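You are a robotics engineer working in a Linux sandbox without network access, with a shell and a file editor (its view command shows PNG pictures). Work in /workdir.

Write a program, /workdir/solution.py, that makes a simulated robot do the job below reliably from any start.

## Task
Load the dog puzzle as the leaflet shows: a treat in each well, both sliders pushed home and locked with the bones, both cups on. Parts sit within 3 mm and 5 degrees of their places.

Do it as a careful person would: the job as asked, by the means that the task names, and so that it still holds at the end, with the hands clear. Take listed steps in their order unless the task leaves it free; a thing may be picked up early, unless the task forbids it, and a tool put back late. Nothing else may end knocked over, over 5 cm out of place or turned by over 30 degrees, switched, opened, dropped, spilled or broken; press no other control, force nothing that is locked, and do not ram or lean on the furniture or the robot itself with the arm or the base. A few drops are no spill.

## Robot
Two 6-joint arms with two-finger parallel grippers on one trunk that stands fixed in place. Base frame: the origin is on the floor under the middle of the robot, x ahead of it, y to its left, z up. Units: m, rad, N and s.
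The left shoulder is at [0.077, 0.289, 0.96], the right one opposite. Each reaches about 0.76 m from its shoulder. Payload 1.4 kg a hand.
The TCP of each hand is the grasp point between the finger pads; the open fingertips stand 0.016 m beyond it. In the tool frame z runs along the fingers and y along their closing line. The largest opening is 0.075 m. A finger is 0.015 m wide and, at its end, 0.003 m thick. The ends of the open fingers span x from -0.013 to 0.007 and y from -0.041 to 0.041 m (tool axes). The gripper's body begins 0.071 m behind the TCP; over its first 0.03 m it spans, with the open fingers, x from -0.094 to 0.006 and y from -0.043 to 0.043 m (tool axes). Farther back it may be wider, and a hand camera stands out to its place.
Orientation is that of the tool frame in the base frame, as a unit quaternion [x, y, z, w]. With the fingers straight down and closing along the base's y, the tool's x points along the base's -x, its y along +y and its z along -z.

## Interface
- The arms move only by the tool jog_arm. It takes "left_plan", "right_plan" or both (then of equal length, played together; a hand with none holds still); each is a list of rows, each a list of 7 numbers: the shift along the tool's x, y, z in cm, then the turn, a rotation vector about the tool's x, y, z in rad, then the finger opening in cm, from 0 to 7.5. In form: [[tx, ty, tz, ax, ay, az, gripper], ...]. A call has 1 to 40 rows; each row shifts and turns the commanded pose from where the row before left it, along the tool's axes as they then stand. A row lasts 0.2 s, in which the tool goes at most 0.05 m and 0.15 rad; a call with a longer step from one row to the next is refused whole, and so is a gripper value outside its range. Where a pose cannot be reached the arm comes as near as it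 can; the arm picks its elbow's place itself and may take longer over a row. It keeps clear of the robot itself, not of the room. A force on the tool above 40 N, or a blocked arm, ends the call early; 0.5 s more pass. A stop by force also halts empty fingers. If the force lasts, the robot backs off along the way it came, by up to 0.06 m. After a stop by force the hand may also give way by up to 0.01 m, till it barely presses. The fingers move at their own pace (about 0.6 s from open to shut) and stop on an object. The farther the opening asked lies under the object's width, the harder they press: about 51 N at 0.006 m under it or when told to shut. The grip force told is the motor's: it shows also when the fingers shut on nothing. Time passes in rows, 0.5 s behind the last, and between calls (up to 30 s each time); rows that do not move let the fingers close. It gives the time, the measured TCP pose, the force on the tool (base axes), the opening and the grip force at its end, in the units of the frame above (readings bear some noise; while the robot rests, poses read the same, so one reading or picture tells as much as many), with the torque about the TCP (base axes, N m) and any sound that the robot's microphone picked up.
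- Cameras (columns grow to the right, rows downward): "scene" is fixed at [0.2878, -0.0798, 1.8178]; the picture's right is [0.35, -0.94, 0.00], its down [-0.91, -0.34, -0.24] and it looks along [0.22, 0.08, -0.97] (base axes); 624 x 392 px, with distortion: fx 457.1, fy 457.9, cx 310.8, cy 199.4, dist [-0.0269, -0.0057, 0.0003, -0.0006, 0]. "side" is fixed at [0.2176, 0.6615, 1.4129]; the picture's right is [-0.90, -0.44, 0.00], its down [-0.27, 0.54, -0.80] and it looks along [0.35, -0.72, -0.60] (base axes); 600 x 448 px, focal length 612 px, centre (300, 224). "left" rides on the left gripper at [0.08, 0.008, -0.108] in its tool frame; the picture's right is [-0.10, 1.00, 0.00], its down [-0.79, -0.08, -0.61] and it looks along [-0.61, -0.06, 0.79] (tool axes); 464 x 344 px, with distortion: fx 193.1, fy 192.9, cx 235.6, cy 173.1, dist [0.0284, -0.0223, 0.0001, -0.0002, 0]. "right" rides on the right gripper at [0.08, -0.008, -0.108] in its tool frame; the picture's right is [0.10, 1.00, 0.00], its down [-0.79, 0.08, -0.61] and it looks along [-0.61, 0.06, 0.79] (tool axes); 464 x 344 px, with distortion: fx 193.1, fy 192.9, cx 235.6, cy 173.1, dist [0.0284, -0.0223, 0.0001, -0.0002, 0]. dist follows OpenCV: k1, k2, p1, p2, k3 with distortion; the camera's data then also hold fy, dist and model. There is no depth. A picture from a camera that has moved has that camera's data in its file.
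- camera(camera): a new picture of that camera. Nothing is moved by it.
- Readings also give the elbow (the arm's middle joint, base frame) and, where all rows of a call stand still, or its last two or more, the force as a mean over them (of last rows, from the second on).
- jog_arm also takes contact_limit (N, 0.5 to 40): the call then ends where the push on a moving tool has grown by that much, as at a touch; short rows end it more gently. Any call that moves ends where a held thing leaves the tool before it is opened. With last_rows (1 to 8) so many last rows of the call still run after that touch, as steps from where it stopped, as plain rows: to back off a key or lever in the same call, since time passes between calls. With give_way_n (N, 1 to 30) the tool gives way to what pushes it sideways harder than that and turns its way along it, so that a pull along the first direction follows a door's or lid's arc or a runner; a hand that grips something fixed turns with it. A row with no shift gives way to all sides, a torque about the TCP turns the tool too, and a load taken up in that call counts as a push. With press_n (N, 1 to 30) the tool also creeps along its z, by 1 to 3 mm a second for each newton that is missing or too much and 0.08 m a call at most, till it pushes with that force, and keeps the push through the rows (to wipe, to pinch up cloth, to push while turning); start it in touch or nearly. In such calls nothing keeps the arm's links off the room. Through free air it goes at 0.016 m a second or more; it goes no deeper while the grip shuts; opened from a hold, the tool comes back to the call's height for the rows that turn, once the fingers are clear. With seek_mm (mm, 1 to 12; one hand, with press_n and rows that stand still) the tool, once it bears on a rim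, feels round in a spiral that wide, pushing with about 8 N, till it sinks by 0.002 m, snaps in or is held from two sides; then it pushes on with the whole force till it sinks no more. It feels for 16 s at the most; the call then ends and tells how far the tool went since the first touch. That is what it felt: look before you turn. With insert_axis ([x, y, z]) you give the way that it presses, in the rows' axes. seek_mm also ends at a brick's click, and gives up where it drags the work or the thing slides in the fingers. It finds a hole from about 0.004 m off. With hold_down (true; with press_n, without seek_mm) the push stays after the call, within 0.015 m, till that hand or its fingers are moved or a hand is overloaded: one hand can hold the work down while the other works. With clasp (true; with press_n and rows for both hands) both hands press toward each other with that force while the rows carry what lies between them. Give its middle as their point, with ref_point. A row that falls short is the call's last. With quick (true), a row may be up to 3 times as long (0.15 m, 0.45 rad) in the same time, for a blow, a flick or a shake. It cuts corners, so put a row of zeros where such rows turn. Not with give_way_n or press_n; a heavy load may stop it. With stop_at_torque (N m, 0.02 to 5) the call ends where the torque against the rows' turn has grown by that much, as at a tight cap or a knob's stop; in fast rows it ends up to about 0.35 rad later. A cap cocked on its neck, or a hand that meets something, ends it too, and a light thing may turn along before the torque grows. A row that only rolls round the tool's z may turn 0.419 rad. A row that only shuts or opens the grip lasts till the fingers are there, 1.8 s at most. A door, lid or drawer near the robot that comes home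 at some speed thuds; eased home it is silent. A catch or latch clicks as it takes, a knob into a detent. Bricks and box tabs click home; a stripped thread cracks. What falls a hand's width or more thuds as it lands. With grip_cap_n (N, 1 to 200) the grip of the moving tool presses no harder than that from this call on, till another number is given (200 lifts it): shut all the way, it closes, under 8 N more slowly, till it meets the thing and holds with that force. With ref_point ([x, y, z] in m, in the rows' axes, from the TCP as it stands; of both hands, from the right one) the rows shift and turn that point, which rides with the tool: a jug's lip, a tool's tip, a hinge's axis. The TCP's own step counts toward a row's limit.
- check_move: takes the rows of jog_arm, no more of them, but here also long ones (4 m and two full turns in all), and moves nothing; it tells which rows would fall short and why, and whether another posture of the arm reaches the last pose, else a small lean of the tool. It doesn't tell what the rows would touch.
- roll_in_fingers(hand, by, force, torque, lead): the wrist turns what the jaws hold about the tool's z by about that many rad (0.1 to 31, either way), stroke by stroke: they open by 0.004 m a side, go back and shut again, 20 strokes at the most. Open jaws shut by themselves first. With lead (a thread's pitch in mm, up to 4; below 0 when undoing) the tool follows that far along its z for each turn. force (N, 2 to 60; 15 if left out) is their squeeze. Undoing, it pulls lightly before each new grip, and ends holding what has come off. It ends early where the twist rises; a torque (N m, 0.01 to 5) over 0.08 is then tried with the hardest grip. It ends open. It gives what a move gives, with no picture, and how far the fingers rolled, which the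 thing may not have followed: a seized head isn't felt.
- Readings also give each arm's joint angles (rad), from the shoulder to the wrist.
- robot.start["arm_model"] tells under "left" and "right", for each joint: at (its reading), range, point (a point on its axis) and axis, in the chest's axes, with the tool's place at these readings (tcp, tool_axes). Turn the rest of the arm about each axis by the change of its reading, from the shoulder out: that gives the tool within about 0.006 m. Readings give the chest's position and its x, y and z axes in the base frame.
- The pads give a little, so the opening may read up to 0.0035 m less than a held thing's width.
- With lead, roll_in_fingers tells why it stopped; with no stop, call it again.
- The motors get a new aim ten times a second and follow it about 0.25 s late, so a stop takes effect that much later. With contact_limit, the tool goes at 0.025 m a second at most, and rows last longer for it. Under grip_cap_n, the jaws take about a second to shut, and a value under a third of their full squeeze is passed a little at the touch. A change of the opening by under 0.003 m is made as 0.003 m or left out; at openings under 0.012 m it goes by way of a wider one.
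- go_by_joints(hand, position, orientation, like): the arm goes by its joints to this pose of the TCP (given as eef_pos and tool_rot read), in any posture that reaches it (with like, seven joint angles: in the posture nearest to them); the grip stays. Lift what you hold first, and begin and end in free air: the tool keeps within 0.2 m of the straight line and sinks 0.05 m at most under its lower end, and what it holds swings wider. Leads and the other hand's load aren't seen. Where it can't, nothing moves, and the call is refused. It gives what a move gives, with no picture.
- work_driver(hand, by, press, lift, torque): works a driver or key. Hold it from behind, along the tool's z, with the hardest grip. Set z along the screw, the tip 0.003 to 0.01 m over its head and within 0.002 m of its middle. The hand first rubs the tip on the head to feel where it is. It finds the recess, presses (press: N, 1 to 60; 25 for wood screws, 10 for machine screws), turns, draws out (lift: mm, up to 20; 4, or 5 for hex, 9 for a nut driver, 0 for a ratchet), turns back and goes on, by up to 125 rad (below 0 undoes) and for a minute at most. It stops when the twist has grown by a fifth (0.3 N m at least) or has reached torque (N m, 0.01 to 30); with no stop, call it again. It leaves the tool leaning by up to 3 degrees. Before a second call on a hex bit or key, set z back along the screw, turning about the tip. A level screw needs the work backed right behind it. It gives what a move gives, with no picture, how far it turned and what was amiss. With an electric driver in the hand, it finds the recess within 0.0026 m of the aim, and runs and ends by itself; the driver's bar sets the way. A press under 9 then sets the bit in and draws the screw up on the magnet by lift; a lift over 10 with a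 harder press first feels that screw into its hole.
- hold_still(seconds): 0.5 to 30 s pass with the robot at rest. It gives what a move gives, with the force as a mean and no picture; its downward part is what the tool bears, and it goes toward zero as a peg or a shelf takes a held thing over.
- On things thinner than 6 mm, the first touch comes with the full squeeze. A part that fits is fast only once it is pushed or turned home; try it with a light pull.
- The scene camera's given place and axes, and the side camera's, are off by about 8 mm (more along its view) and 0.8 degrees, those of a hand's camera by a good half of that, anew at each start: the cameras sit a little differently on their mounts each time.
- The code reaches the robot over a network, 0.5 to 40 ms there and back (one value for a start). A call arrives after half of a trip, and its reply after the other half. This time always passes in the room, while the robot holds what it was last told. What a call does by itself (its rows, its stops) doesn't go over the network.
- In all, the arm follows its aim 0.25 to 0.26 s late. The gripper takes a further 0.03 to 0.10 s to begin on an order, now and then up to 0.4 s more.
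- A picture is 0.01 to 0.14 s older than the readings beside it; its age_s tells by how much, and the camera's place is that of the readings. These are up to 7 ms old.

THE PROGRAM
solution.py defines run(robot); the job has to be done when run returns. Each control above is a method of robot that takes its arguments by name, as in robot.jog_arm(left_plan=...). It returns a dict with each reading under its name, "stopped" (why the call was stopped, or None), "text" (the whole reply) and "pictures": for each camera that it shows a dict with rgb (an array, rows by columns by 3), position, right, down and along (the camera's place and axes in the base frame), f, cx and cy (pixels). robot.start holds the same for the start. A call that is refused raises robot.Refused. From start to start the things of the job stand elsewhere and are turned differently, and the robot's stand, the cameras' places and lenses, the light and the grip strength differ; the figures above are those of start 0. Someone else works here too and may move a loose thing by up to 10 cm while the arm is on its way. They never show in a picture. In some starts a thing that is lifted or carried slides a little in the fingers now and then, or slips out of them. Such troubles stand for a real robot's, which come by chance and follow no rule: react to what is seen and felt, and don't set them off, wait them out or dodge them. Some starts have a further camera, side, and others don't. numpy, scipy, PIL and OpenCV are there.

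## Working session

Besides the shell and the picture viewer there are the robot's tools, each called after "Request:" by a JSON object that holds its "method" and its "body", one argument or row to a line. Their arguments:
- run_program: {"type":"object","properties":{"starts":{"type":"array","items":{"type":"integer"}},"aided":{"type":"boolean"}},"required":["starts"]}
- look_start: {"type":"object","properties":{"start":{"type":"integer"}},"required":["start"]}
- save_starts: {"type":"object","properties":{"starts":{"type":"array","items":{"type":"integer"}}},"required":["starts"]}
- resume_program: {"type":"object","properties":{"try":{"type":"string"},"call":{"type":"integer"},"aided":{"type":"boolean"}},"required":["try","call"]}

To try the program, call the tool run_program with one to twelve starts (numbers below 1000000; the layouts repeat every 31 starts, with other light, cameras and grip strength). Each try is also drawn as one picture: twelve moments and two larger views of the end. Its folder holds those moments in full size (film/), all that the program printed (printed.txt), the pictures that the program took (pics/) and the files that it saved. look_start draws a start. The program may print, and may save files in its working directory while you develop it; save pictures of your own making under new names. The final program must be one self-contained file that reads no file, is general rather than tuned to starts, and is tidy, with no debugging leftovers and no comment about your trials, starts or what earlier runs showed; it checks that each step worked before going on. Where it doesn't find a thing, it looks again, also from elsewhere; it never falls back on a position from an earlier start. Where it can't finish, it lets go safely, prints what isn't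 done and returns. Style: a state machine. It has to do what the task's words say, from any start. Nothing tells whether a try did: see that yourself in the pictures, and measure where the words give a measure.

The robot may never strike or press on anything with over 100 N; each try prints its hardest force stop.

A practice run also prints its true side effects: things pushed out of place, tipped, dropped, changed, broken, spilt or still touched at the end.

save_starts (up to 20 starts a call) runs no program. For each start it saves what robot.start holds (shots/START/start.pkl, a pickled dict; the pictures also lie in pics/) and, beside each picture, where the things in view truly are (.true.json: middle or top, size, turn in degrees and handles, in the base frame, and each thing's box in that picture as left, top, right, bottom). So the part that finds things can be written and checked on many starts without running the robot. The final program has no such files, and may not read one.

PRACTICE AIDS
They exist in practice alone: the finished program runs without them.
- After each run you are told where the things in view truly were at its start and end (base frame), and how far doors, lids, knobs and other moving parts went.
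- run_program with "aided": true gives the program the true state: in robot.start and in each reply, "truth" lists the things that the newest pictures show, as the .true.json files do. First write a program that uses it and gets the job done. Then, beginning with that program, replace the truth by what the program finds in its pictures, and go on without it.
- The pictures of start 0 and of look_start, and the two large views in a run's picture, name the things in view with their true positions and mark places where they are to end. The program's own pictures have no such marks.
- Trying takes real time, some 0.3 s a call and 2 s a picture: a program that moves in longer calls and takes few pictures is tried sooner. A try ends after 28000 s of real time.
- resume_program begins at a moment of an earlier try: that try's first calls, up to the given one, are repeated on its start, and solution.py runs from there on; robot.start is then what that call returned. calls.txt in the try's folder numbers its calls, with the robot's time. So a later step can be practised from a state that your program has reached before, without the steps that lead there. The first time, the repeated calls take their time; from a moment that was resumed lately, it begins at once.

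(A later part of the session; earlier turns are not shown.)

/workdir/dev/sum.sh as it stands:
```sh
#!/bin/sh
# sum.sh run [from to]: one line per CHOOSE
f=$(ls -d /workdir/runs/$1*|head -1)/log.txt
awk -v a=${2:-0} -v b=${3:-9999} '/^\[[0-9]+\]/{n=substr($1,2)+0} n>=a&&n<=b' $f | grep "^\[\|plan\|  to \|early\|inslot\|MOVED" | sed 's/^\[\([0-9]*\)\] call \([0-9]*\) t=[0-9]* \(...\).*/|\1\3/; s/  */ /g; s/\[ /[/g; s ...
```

Request:
{"method": "run_program", "body": {
  "starts": [0,3,5,6,7,9,14,15],
  "aided": true
}}

```text
start 0: the program ran to its end; ended at 1021 s after 468 calls; force stops 0; side effects: none; picture: runs/013_start0/film.png
truly, at the start (base frame, m): dog puzzle board middle [0.526, 0.186, 0.757], turned -93.0 degrees; liver treat middle [0.487, -0.042, 0.75], turned 102.0 degrees; liver treat middle [0.489, -0.114, 0.75], turned 125.0 degrees; liver treat middle [0.481, -0.156, 0.75], turned -90.0 degrees; liver treat middle [0.428, -0.023, 0.746], turned 163.0 degrees; puzzle slider middle [0.549, -0.062, 0.757], turned -90.0 degrees; puzzle cup middle [0.621, -0.07, 0.766], turned -90.0 degrees; locking bone middle [0.537, -0.13, 0.765], turned -90.0 degrees; puzzle slider middle [0.549, -0.198, 0.757], turned -90.0 degrees; puzzle cup middle [0.721, -0.206, 0.762], turned -168.0 degrees; locking bone middle [0.682, -0.132, 0.761], turned -96.0 degrees; puzzle parts tray middle [0.555, -0.13, 0.746], turned -90.0 degrees
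truly, at the end (base frame, m): dog puzzle board middle [0.526, 0.186, 0.757], turned -93.0 degrees; liver treat middle [0.479, 0.276, 0.766], turned 159.0 degrees; liver treat middle [0.565, 0.072, 0.755], turned 142.0 degrees; liver treat middle [0.576, 0.296, 0.755], turned -13.0 degrees; liver treat middle [0.473, 0.1, 0.766], turned 150.0 degrees; puzzle slider middle [0.566, 0.07, 0.777], turned -93.0 degrees; puzzle cup middle [0.621, -0.07, 0.766], turned -90.0 degrees; locking bone middle [0.321, 0.111, 0.757], turned -41.0 degrees; puzzle slider middle [0.578, 0.296, 0.777], turned 87.0 degrees; puzzle cup middle [0.721, -0.206, 0.762], turned -168.0 degrees; locking bone middle [0.575, 0.257, 0.77], turned 87.0 degrees; small yellow t-shirt middle [0.612, 0.541, 0.774], its own corners (two of the hem, then the upper outer ends) [[0.612, 0.472, 0.742], [0.612, 0.529, 0.741], [0.706, 0.57, 0.741], [0.53, 0.482, 0.745]], the middle of its top edge [0.617, 0.632, 0.741], 21% lying open
carry ended early: stopped in row 8 (left hand): the held thing left the tool; the commanded pose is now the measured one
lift ended early: the fingers are empty
Not done: right bone, left cup, right cup
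END truth BAD s0/0 s1/0 b1/0 b147/0!z0t0 c373/0!z-24t0 c226/0!z-24t0
END cpu 119s clock 1021.2 calls 468 pics 154

start 3: the program ran to its end; ended at 965 s after 506 calls; force stops 0; side effects: none; picture: runs/013_start3/film.png
truly, at the start (base frame, m): dog puzzle board middle [0.464, 0.188, 0.757], turned -86.0 degrees; liver treat middle [0.406, -0.06, 0.75], turned 157.0 degrees; liver treat middle [0.431, -0.104, 0.75], turned -90.0 degrees; liver treat middle [0.431, -0.156, 0.75], turned -90.0 degrees; liver treat middle [0.449, -0.237, 0.75], turned -165.0 degrees; puzzle slider middle [0.499, -0.062, 0.757], turned -90.0 degrees; puzzle cup middle [0.571, -0.07, 0.766], turned -90.0 degrees; locking bone middle [0.493, -0.135, 0.765], turned -37.0 degrees; puzzle slider middle [0.499, -0.198, 0.757], turned -90.0 degrees; puzzle cup middle [0.667, -0.199, 0.762], turned -178.0 degrees; locking bone middle [0.58, -0.212, 0.765], turned -64.0 degrees; puzzle parts tray middle [0.505, -0.13, 0.746], turned -90.0 degrees
truly, at the end (base frame, m): dog puzzle board middle [0.464, 0.188, 0.757], turned -86.0 degrees; liver treat middle [0.517, 0.08, 0.755], turned 131.0 degrees; liver treat middle [0.501, 0.303, 0.755], turned -35.0 degrees; liver treat middle [0.422, 0.097, 0.766], turned -65.0 degrees; puzzle slider middle [0.519, 0.078, 0.777], turned -86.0 degrees; puzzle cup middle [0.424, 0.096, 0.79], turned -64.0 degrees; locking bone middle [0.505, 0.264, 0.77], turned 95.0 degrees; puzzle slider middle [0.503, 0.303, 0.777], turned 94.0 degrees; puzzle cup middle [0.409, 0.271, 0.79], turned -74.0 degrees; locking bone middle [0.516, 0.117, 0.77], turned 93.0 degrees; small yellow t-shirt middle [0.562, 0.541, 0.774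], its own corners (two of the hem, then the upper outer ends) [[0.562, 0.472, 0.742], [0.562, 0.529, 0.741], [0.656, 0.57, 0.741], [0.48, 0.482, 0.745]], the middle of its top edge [0.567, 0.632, 0.741], 21% lying open; puzzle parts tray middle [0.505, -0.13, 0.746], turned -90.0 degrees
The puzzle is loaded.
END truth OK s1/0 s1/0 b1/1 b1/-1 c2/0 c2/0
END cpu 62s clock 964.5 calls 506 pics 154

start 5: the program ran to its end; ended at 868 s after 441 calls; force stops 0; side effects: none; picture: runs/013_start5/film.png
truly, at the start (base frame, m): dog puzzle board middle [0.49, 0.235, 0.757], turned -90.0 degrees; liver treat middle [0.431, -0.002, 0.75], turned -90.0 degrees; liver treat middle [0.431, -0.054, 0.75], turned -90.0 degrees; liver treat middle [0.405, -0.094, 0.75], turned -57.0 degrees; liver treat middle [0.31, -0.204, 0.746], turned 22.0 degrees; puzzle slider middle [0.486, -0.008, 0.757], turned -87.0 degrees; puzzle cup middle [0.571, -0.02, 0.766], turned -90.0 degrees; locking bone middle [0.487, -0.08, 0.765], turned -90.0 degrees; puzzle slider middle [0.499, -0.148, 0.757], turned -90.0 degrees; puzzle cup middle [0.677, -0.149, 0.762], turned -178.0 degrees; locking bone middle [0.562, -0.148, 0.765], turned -135.0 degrees; puzzle parts tray middle [0.505, -0.08, 0.746], turned -90.0 degrees
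truly, at the end (base frame, m): dog puzzle board middle [0.49, 0.235, 0.757], turned -90.0 degrees; liver treat middle [0.44, 0.323, 0.766], turned -51.0 degrees; liver treat middle [0.44, 0.148, 0.766], turned -70.0 degrees; liver treat middle [0.535, 0.348, 0.755], turned -58.0 degrees; liver treat middle [0.536, 0.123, 0.755], turned 61.0 degrees; puzzle slider middle [0.537, 0.122, 0.777], turned -90.0 degrees; puzzle cup middle [0.443, 0.147, 0.79], turned -71.0 degrees; locking bone middle [0.536, 0.309, 0.77], turned 91.0 degrees; puzzle slider middle [0.536, 0.348, 0.777], turned 90.0 degrees; puzzle cup middle [0.442, 0.322, 0.79], turned -89.0 degrees; locking bone middle [0.536, 0.162, 0.77], turned -90.0 degrees; small yellow t-shirt middle [0.562, 0.591, 0.774], its own corners (two of the hem, then the upper outer ends) [[0.562, 0.522, 0.742], [0.562, 0.579, 0.741], [0.656, 0.62, 0.741], [0.48, 0.532, 0.745]], the middle of its top edge [0.567, 0.682, 0.741], 21% lying open
The puzzle is loaded.
END truth OK s0/0 s1/0 b0/1 b1/0 c1/0 c1/0
END cpu 55s clock 867.8 calls 441 pics 135

start 6: the program ran to its end; ended at 1268 s after 580 calls; force stops 0; side effects: none; picture: runs/013_start6/film.png
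truly, at the start (base frame, m): dog puzzle board middle [0.433, 0.183, 0.757], turned 99.0 degrees; liver treat middle [0.431, -0.052, 0.75], turned -90.0 degrees; liver treat middle [0.431, -0.104, 0.75], turned -90.0 degrees; liver treat middle [0.431, -0.156, 0.75], turned -90.0 degrees; liver treat middle [0.334, -0.07, 0.746], turned -74.0 degrees; puzzle slider middle [0.499, -0.062, 0.757], turned -90.0 degrees; puzzle cup middle [0.571, -0.07, 0.766], turned -90.0 degrees; locking bone middle [0.487, -0.13, 0.765], turned -90.0 degrees; puzzle slider middle [0.499, -0.198, 0.757], turned -90.0 degrees; puzzle cup middle [0.571, -0.19, 0.766], turned -90.0 degrees; locking bone middle [0.641, -0.098, 0.761], turned -55.0 degrees; puzzle parts tray middle [0.505, -0.13, 0.746], turned -90.0 degrees
truly, at the end (base frame, m): dog puzzle board middle [0.433, 0.183, 0.757], turned 99.0 degrees; liver treat middle [0.467, 0.279, 0.766], turned -49.0 degrees; liver treat middle [0.494, 0.105, 0.766], turned -62.0 degrees; liver treat middle [0.404, 0.065, 0.755], turned -27.0 degrees; liver treat middle [0.371, 0.288, 0.755], turned -26.0 degrees; puzzle slider middle [0.406, 0.064, 0.777], turned -81.0 degrees; puzzle cup middle [0.495, 0.104, 0.79], turned -71.0 degrees; locking bone middle [0.4, 0.104, 0.77], turned 103.0 degrees; puzzle slider middle [0.37, 0.287, 0.777], turned 99.0 degrees; puzzle cup middle [0.466, 0.279, 0.79], turned -2.0 degrees; locking bone middle [0.375, 0.249, 0.77], turned 99.0 degrees; small yellow t-shirt middle [0.562, 0.541, 0.774], its own corners (two of the hem, then the upper outer ends) [[0.562, 0.472, 0.742], [0.562, 0.529, 0.741], [0.656, 0.57, 0.741], [0.48, 0.482, 0.745]], the middle of its top edge [0.567, 0.632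, 0.741], 21% lying open; puzzle parts tray middle [0.505, -0.13, 0.746], turned -90.0 degrees
grasp ended early: the treat is not between the fingers
Not done: left slider, left bone, right bone, left cup, right cup
END truth OK s1/0 s0/0 b1/4 b1/0 c1/0 c2/0
END cpu 129s clock 1267.8 calls 580 pics 183

start 7: the program ran to its end; ended at 817 s after 423 calls; force stops 0; side effects: none; picture: runs/013_start7/film.png
truly, at the start (base frame, m): dog puzzle board middle [0.481, 0.191, 0.757], turned 0.0 degrees; liver treat middle [0.431, -0.052, 0.75], turned -90.0 degrees; liver treat middle [0.431, -0.104, 0.75], turned -90.0 degrees; liver treat middle [0.431, -0.156, 0.75], turned -90.0 degrees; liver treat middle [0.374, -0.032, 0.746], turned -49.0 degrees; puzzle slider middle [0.499, -0.062, 0.757], turned -90.0 degrees; puzzle cup middle [0.571, -0.07, 0.766], turned -90.0 degrees; locking bone middle [0.487, -0.13, 0.765], turned -90.0 degrees; puzzle slider middle [0.499, -0.198, 0.757], turned -90.0 degrees; puzzle cup middle [0.576, -0.146, 0.766], turned -2.0 degrees; locking bone middle [0.638, -0.127, 0.761], turned -65.0 degrees; puzzle parts tray middle [0.505, -0.13, 0.746], turned -90.0 degrees
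truly, at the end (base frame, m): dog puzzle board middle [0.481, 0.191, 0.757], turned 0.0 degrees; liver treat middle [0.369, 0.239, 0.755], turned -111.0 degrees; liver treat middle [0.567, 0.143, 0.766], turned -71.0 degrees; liver treat middle [0.594, 0.235, 0.755], turned 51.0 degrees; liver treat middle [0.391, 0.144, 0.766], turned -79.0 degrees; puzzle slider middle [0.594, 0.237, 0.777], turned 0.0 degrees; puzzle cup middle [0.57, 0.141, 0.79], turned -52.0 degrees; locking bone middle [0.555, 0.237, 0.77], turned 0.0 degrees; puzzle slider middle [0.368, 0.237, 0.777], turned 0.0 degrees; puzzle cup middle [0.393, 0.144, 0.79], turned 28.0 degrees; locking bone middle [0.407, 0.238, 0.77], turned 0.0 degrees; small yellow t-shirt middle [0.562, 0.541, 0.774], its own corners (two of the hem, then the upper outer ends) [[0.562, 0.472, 0.742], [0.562, 0.529, 0.741], [0.656, 0.57, 0.741], [0.48, 0.482, 0.745]], the middle of its top edge [0.567, 0.632, 0.741], 21% lying open; puzzle parts tray middle [0.505, -0.13, 0.746], turned -90.0 degrees
The puzzle is loaded.
END truth OK s0/0 s0/0 b1/0 b1/0 c1/0 c2/0
END cpu 68s clock 817.4 calls 423 pics 133

start 9: the program ran to its end; ended at 1028 s after 495 calls; force stops 0; side effects: none; picture: runs/013_start9/film.png
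truly, at the start (base frame, m): dog puzzle board middle [0.478, 0.088, 0.757], turned -84.0 degrees; liver treat middle [0.432, -0.164, 0.75], turned 73.0 degrees; liver treat middle [0.431, -0.204, 0.75], turned -90.0 degrees; liver treat middle [0.422, -0.265, 0.75], turned -72.0 degrees; liver treat middle [0.346, -0.23, 0.746], turned 173.0 degrees; puzzle slider middle [0.499, -0.162, 0.757], turned -90.0 degrees; puzzle cup middle [0.666, -0.305, 0.762], turned 126.0 degrees; locking bone middle [0.487, -0.23, 0.765], turned -90.0 degrees; puzzle slider middle [0.499, -0.298, 0.757], turned -90.0 degrees; puzzle cup middle [0.571, -0.29, 0.766], turned -90.0 degrees; locking bone middle [0.599, -0.206, 0.765], turned 159.0 degrees; puzzle parts tray middle [0.505, -0.23, 0.746], turned -90.0 degrees
truly, at the end (base frame, m): dog puzzle board middle [0.478, 0.088, 0.757], turned -84.0 degrees; liver treat middle [0.42, 0.169, 0.766], turned 99.0 degrees; liver treat middle [0.535, -0.018, 0.755], turned -73.0 degrees; liver treat middle [0.439, -0.005, 0.766], turned -16.0 degrees; liver treat middle [0.51, 0.204, 0.755], turned -111.0 degrees; puzzle slider middle [0.511, 0.205, 0.777], turned -84.0 degrees; puzzle cup middle [0.42, 0.169, 0.79], turned -147.0 degrees; locking bone middle [0.532, 0.019, 0.77], turned -84.0 degrees; puzzle slider middle [0.535, -0.019, 0.777], turned -84.0 degrees; puzzle cup middle [0.44, -0.005, 0.79], turned -44.0 degrees; locking bone middle [0.515, 0.166, 0.77], turned -84.0 degrees; small yellow t-shirt middle [0.562, 0.441, 0.774], its own corners (two of the hem, then the upper outer ends) [[0.562, 0.372, 0.742], [0.562, 0.429, 0.741], [0.656, 0.47, 0.741], [0.48, 0.382, 0.745]], the middle of its top edge [0.567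, 0.532, 0.741], 21% lying open; puzzle parts tray middle [0.505, -0.23, 0.746], turned -90.0 degrees
The puzzle is loaded.
END truth OK s1/0 s1/0 b1/0 b1/0 c2/0 c1/0
END cpu 104s clock 1027.8 calls 495 pics 159

start 14: the program ran to its end; ended at 644 s after 325 calls; force stops 0; side effects: none; picture: runs/013_start14/film.png
truly, at the start (base frame, m): dog puzzle board middle [0.54, 0.135, 0.757], turned -90.0 degrees; liver treat middle [0.456, -0.115, 0.75], turned 76.0 degrees; liver treat middle [0.481, -0.154, 0.75], turned -90.0 degrees; liver treat middle [0.481, -0.206, 0.75], turned -90.0 degrees; liver treat middle [0.398, -0.185, 0.746], turned -49.0 degrees; puzzle slider middle [0.549, -0.112, 0.757], turned -90.0 degrees; puzzle cup middle [0.621, -0.12, 0.766], turned -90.0 degrees; locking bone middle [0.537, -0.18, 0.765], turned -90.0 degrees; puzzle slider middle [0.549, -0.248, 0.757], turned -90.0 degrees; puzzle cup middle [0.621, -0.24, 0.766], turned -90.0 degrees; locking bone middle [0.726, -0.245, 0.761], turned 75.0 degrees; puzzle parts tray middle [0.555, -0.18, 0.746], turned -90.0 degrees
truly, at the end (base frame, m): dog puzzle board middle [0.476, 0.15, 0.757], turned -65.0 degrees; liver treat middle [0.562, 0.068, 0.755], turned 71.0 degrees; liver treat middle [0.471, 0.271, 0.755], turned 14.0 degrees; liver treat middle [0.394, 0.21, 0.766], turned -25.0 degrees; liver treat middle [0.468, 0.049, 0.766], turned -5.0 degrees; puzzle slider middle [0.359, -0.019, 0.753], turned -112.0 degrees; puzzle cup middle [0.621, -0.12, 0.766], turned -90.0 degrees; locking bone middle [0.537, -0.18, 0.765], turned -90.0 degrees; puzzle slider middle [0.492, 0.228, 0.777], turned 115.0 degrees; puzzle cup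 middle [0.621, -0.24, 0.766], turned -90.0 degrees; locking bone middle [0.726, -0.245, 0.761], turned 75.0 degrees; small yellow t-shirt middle [0.612, 0.491, 0.774], its own corners (two of the hem, then the upper outer ends) [[0.612, 0.422, 0.742], [0.612, 0.479, 0.741], [0.706, 0.52, 0.741], [0.53, 0.432, 0.745]], the middle of its top edge [0.617, 0.582, 0.741], 21% lying open; puzzle parts tray middle [0.555, -0.18, 0.746], turned -90.0 degrees
t ended early: something is under the hand
insert ended early: something is under the hand
insert ended early: something is under the hand
insert ended early: something is under the hand
insert ended early: something is under the hand
insert ended early: something is under the hand
Not done: left slider, right slider, left bone, right bone, left cup, right cup
END truth BAD s49/0!z0t0 s177/0!z0t0 b419/-25!z-5t0 b283/-25!z-5t0 c399/0!z-24t0 c228/0!z-24t0
END cpu 50s clock 644.2 calls 325 pics 104

start 15: the program ran to its end; ended at 903 s after 459 calls; force stops 0; side effects: none; picture: runs/013_start15/film.png
truly, at the start (base frame, m): dog puzzle board middle [0.47, 0.083, 0.757], turned -174.0 degrees; liver treat middle [0.447, -0.145, 0.75], turned -45.0 degrees; liver treat middle [0.431, -0.204, 0.75], turned -90.0 degrees; liver treat middle [0.431, -0.256, 0.75], turned -90.0 degrees; liver treat middle [0.329, -0.211, 0.746], turned 98.0 degrees; puzzle slider middle [0.505, -0.155, 0.757], turned 85.0 degrees; puzzle cup middle [0.582, -0.159, 0.766], turned 7.0 degrees; locking bone middle [0.487, -0.23, 0.765], turned -90.0 degrees; puzzle slider middle [0.499, -0.298, 0.757], turned -90.0 degrees; puzzle cup middle [0.571, -0.29, 0.766], turned -90.0 degrees; locking bone middle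 [0.638, -0.224, 0.761], turned -97.0 degrees; puzzle parts tray middle [0.505, -0.23, 0.746], turned -90.0 degrees
truly, at the end (base frame, m): dog puzzle board middle [0.47, 0.083, 0.757], turned -174.0 degrees; liver treat middle [0.377, 0.122, 0.766], turned 30.0 degrees; liver treat middle [0.551, 0.141, 0.766], turned 16.0 degrees; liver treat middle [0.585, 0.051, 0.755], turned -54.0 degrees; liver treat middle [0.363, 0.025, 0.755], turned -146.0 degrees; puzzle slider middle [0.587, 0.049, 0.777], turned -174.0 degrees; puzzle cup middle [0.552, 0.139, 0.79], turned 74.0 degrees; locking bone middle [0.401, 0.03, 0.77], turned 6.0 degrees; puzzle slider middle [0.362, 0.027, 0.777], turned 6.0 degrees; puzzle cup middle [0.377, 0.123, 0.79], turned -3.0 degrees; locking bone middle [0.548, 0.046, 0.77], turned 6.0 degrees; small yellow t-shirt middle [0.562, 0.441, 0.774], its own corners (two of the hem, then the upper outer ends) [[0.562, 0.372, 0.742], [0.562, 0.429, 0.741], [0.656, 0.47, 0.741], [0.48, 0.382, 0.745]], the middle of its top edge [0.567, 0.532, 0.741], 21% lying open; puzzle parts tray middle [0.505, -0.23, 0.746], turned -90.0 degrees
The puzzle is loaded.
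END truth OK s0/0 s2/0 b1/0 b1/0 c1/0 c1/0
END cpu 50s clock 903.1 calls 459 pics 136
```

```bash
cd /workdir/dev; ./sum.sh 013_start14 | cut -c1-420; ./sum.sh 013_start0 85 | tail -8
```

```text
|0SUR|1CAL BOARD MOVED 10 BOARD MOVED 5|2SUR
3CHO 4.4 R treat [477.6 -209.6] t21 y10 w 23 |4APP 4.0 R treat [477.7 -208.2] t21 y10 w 23 |5GRA LIF CAR to [360 80] SET REL
10CHO 2.5 L treat [363.6 78.7 740 ] t0 y-40 w 23 |11APP 1.7 L treat [364. 77.6 740 ] t0 y-40 w 23 |12GRA LIF CAR to L treat in cup well|15INS REL
17CHO|18INS m0.86 [0 0 0 -0.7 -1.2 0 ] True
19CHO 4.5 R treat [394.1 -186. 740 ] t21 y20 w 23 |20APP 4.0 R treat [396.2 -186.1 740 ] t21 y20 w 23 |21GRA LIF CAR to R treat in cup well|24INS REL
26CHO|27INS m0.63 [0 0 0 0.9 -1.6 0 ] True
28CHO 7.3 R treat [480.7 -155.7] t7 y-0 w 23 |29APP 6.5 R treat [479.6 -155.8] t7 y-0 w 23 |30GRA LIF CAR to [360 0] SET REL
35CHO 4.1 L treat [360 0.6 740 ] t21 y-50 w 23 |36APP 3.6 L treat [360.3 -0.6 740 ] t21 y-50 w 23 |37GRA LIF CAR to L treat in channel well|40INS REL
42CHO|43INS m0.64 [0 0 0 -0.8 -2.7 0 ] True|44CEN|45INS m0.90 [0 0 0 0.1 -1.3 0 ] True
46CHO 9.4 L treat [454.6 -116.] t35 y0 w 23 |47APP 8.9 L treat [456.9 -116.2] t35 y-0 w 23 |48GRA LIF CAR to R treat in channel well|51INS REL
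53CHO|54INS m0.87 [0 0 0 -1.1 -1.8 0 ] True|55CEN|56INS m0.74 [0 0 0 -1. -0.4 0 ] True
57CHO 5.9 R slider [545.8 -250.8] t7 y-30 w 17 |58APP 5.4 R slider [545.1 -249.9] t7 y-31 w 17 |59GRA LIF CAR to [280 -120] SET REL
64CHO 2.6 L slider [278.1 -121.5 740 ] t21 y-90 w 17 |65APP 2.2 L slider [278.5 -123.2 740 ] t21 y-90 w 17 |66GRA LIF CAR to L slider|69INS REL
71CHO|72INS m0.75 [0 0 0.1 57.9 0 0 ] True|73PUS|74INS m0.75 [-1.6 -0.2 -0.4 -0.3 -3.4 2. ] False m0.71 [-2.5 -2.5 -1.2 -1. -2.7 1.2] False
75CHO 2.4 L slider [584.7 245.8 766. ] t19 y-1 w 17 |76APP 2.2 L slider [582.8 246.4 767.7] t20 y-0 w 17 |77GRA LIF BOARD MOVED 11 CAR BOARD MOVED 7 to L slider CAR BOARD MOVED 7 to L slider CARcarry: stopped in row 11 (L hand): the held thing left the tool; the commanded pose is now the measured one|82REC|83SUR
84CHO 7.8 R slider [544.8 -115.2] t14 y30 w 17 |85APP BOARD MOVED 4 7.5 R slider [548.8 -112.7] t14 y30 w 17 |86GRA LIF CAR to [360 -20] SET REL
91CHO 1.1 L slider [360.2 -19.7 740 ] t7 y-30 w 17 |92APP 0.5 L slider [360.3 -20.7 740 ] t7 y-30 w 17 |93GRA LIF CAR to L slider|96INSinsert: something is under the hand|97REC LIF CAR to L slider|100INSinsert: something is under the hand|101REC LIF CAR to L slider|104INSinsert: something is under the hand|105REC LIF CAR to L sl
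140CHO|141FIN

112CHO 3.6 L bone [298.9 39. 740 ] t14 y-90 w 45 |113APP 3.0 L bone [298.9 39.6 740 ] t14 y-88 w 45 |114GRA LIF CARcarry: stopped in row 8 (L hand): the held thing left the tool; the commanded pose is now the measured one|117REC LIFlift: the fingers are empty|119REC|120SUR
121CHO 4.9 L bone [312.8 107.2 740 ] t14 y50 w 45 |122APP|123SUR
124CHO 14.5 R bone [674.4 -131.2 740 ] t42 y-10 w 45 |125APP 14.3 R bone [675.1 -131.9 739.9] t42 y-6 w 45 |126GRA LIF CAR to [280 0] SET REL
131CHO 3.5 L bone [280.1 1. 740 ] t14 y-90 w 45 |132APP 3.1 L bone [279.3 9.9 740 ] t14 y-86 w 45 |133GRA LIF CAR to L bone|136INS LIF CAR to L bone|139INS REL
141CHO|142INS m0.72 [0 0 -0.5 -0.1 -1.1 0 ] True
143CHO|144SUR
145CHO|146SEA|147FIN
```

```bash
cd /workdir/dev; ./sum.sh 013_start6 | grep -n "False\|gras\|REV\|FIN\|CEN" | cut -c1-330 | head -24
```

```text
2:3CHO 3.2 R treat [436. -166.4] t14 y20 w 23 |4APP 2.6 R treat [435.8 -164.1] t14 y20 w 23 |5GRAgrasp: the treat is not between the fingers|6REC|7SUR
5:22CHO|23INS m0.66 [0 0 0 -2.4 3.9 0 ] True|24CEN|25INS m0.73 [0 0 0 -0.3 2. 0 ] True
8:40CHO|41INS m0.79 [0 0 0 1.7 -1.6 0 ] True|42CEN|43INS m0.82 [0 0 0 1.2 -1.5 0 ] True
30:164CHO|165REV
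31:166CHO|167INS m0.51 [0 0 -3.6 -1. 2. 0 ] True|168PUS|169INS m0.68 [1.4 -0.2 0.1 -0.9 4.1 2.2] False m0.51 [0 0 -3.8 -1.1 2. 0 ] False
34:175CHO|176SEA|177FIN
```

```bash
cd /workdir && wc -l src/*.py && ls runs | tail -30
```

```text
  126 src/10_geometry.py
  233 src/20_shapes.py
  176 src/30_picture.py
  136 src/40_finders.py
  277 src/50_arm.py
  196 src/60_world.py
  216 src/70_plan.py
  504 src/80_job.py
 1864 total
003_start8
004_start8
005_start15
005_start8
005_start9
006_start8
007_start8
008_start27
008_start4
009_start27
009_start4
010_start1
010_start2
010_start27
010_start4
011_start1
011_start2
011_start27
011_start4
012_start2
013_start0
013_start14
013_start15
013_start3
013_start5
013_start6
013_start7
013_start9
```

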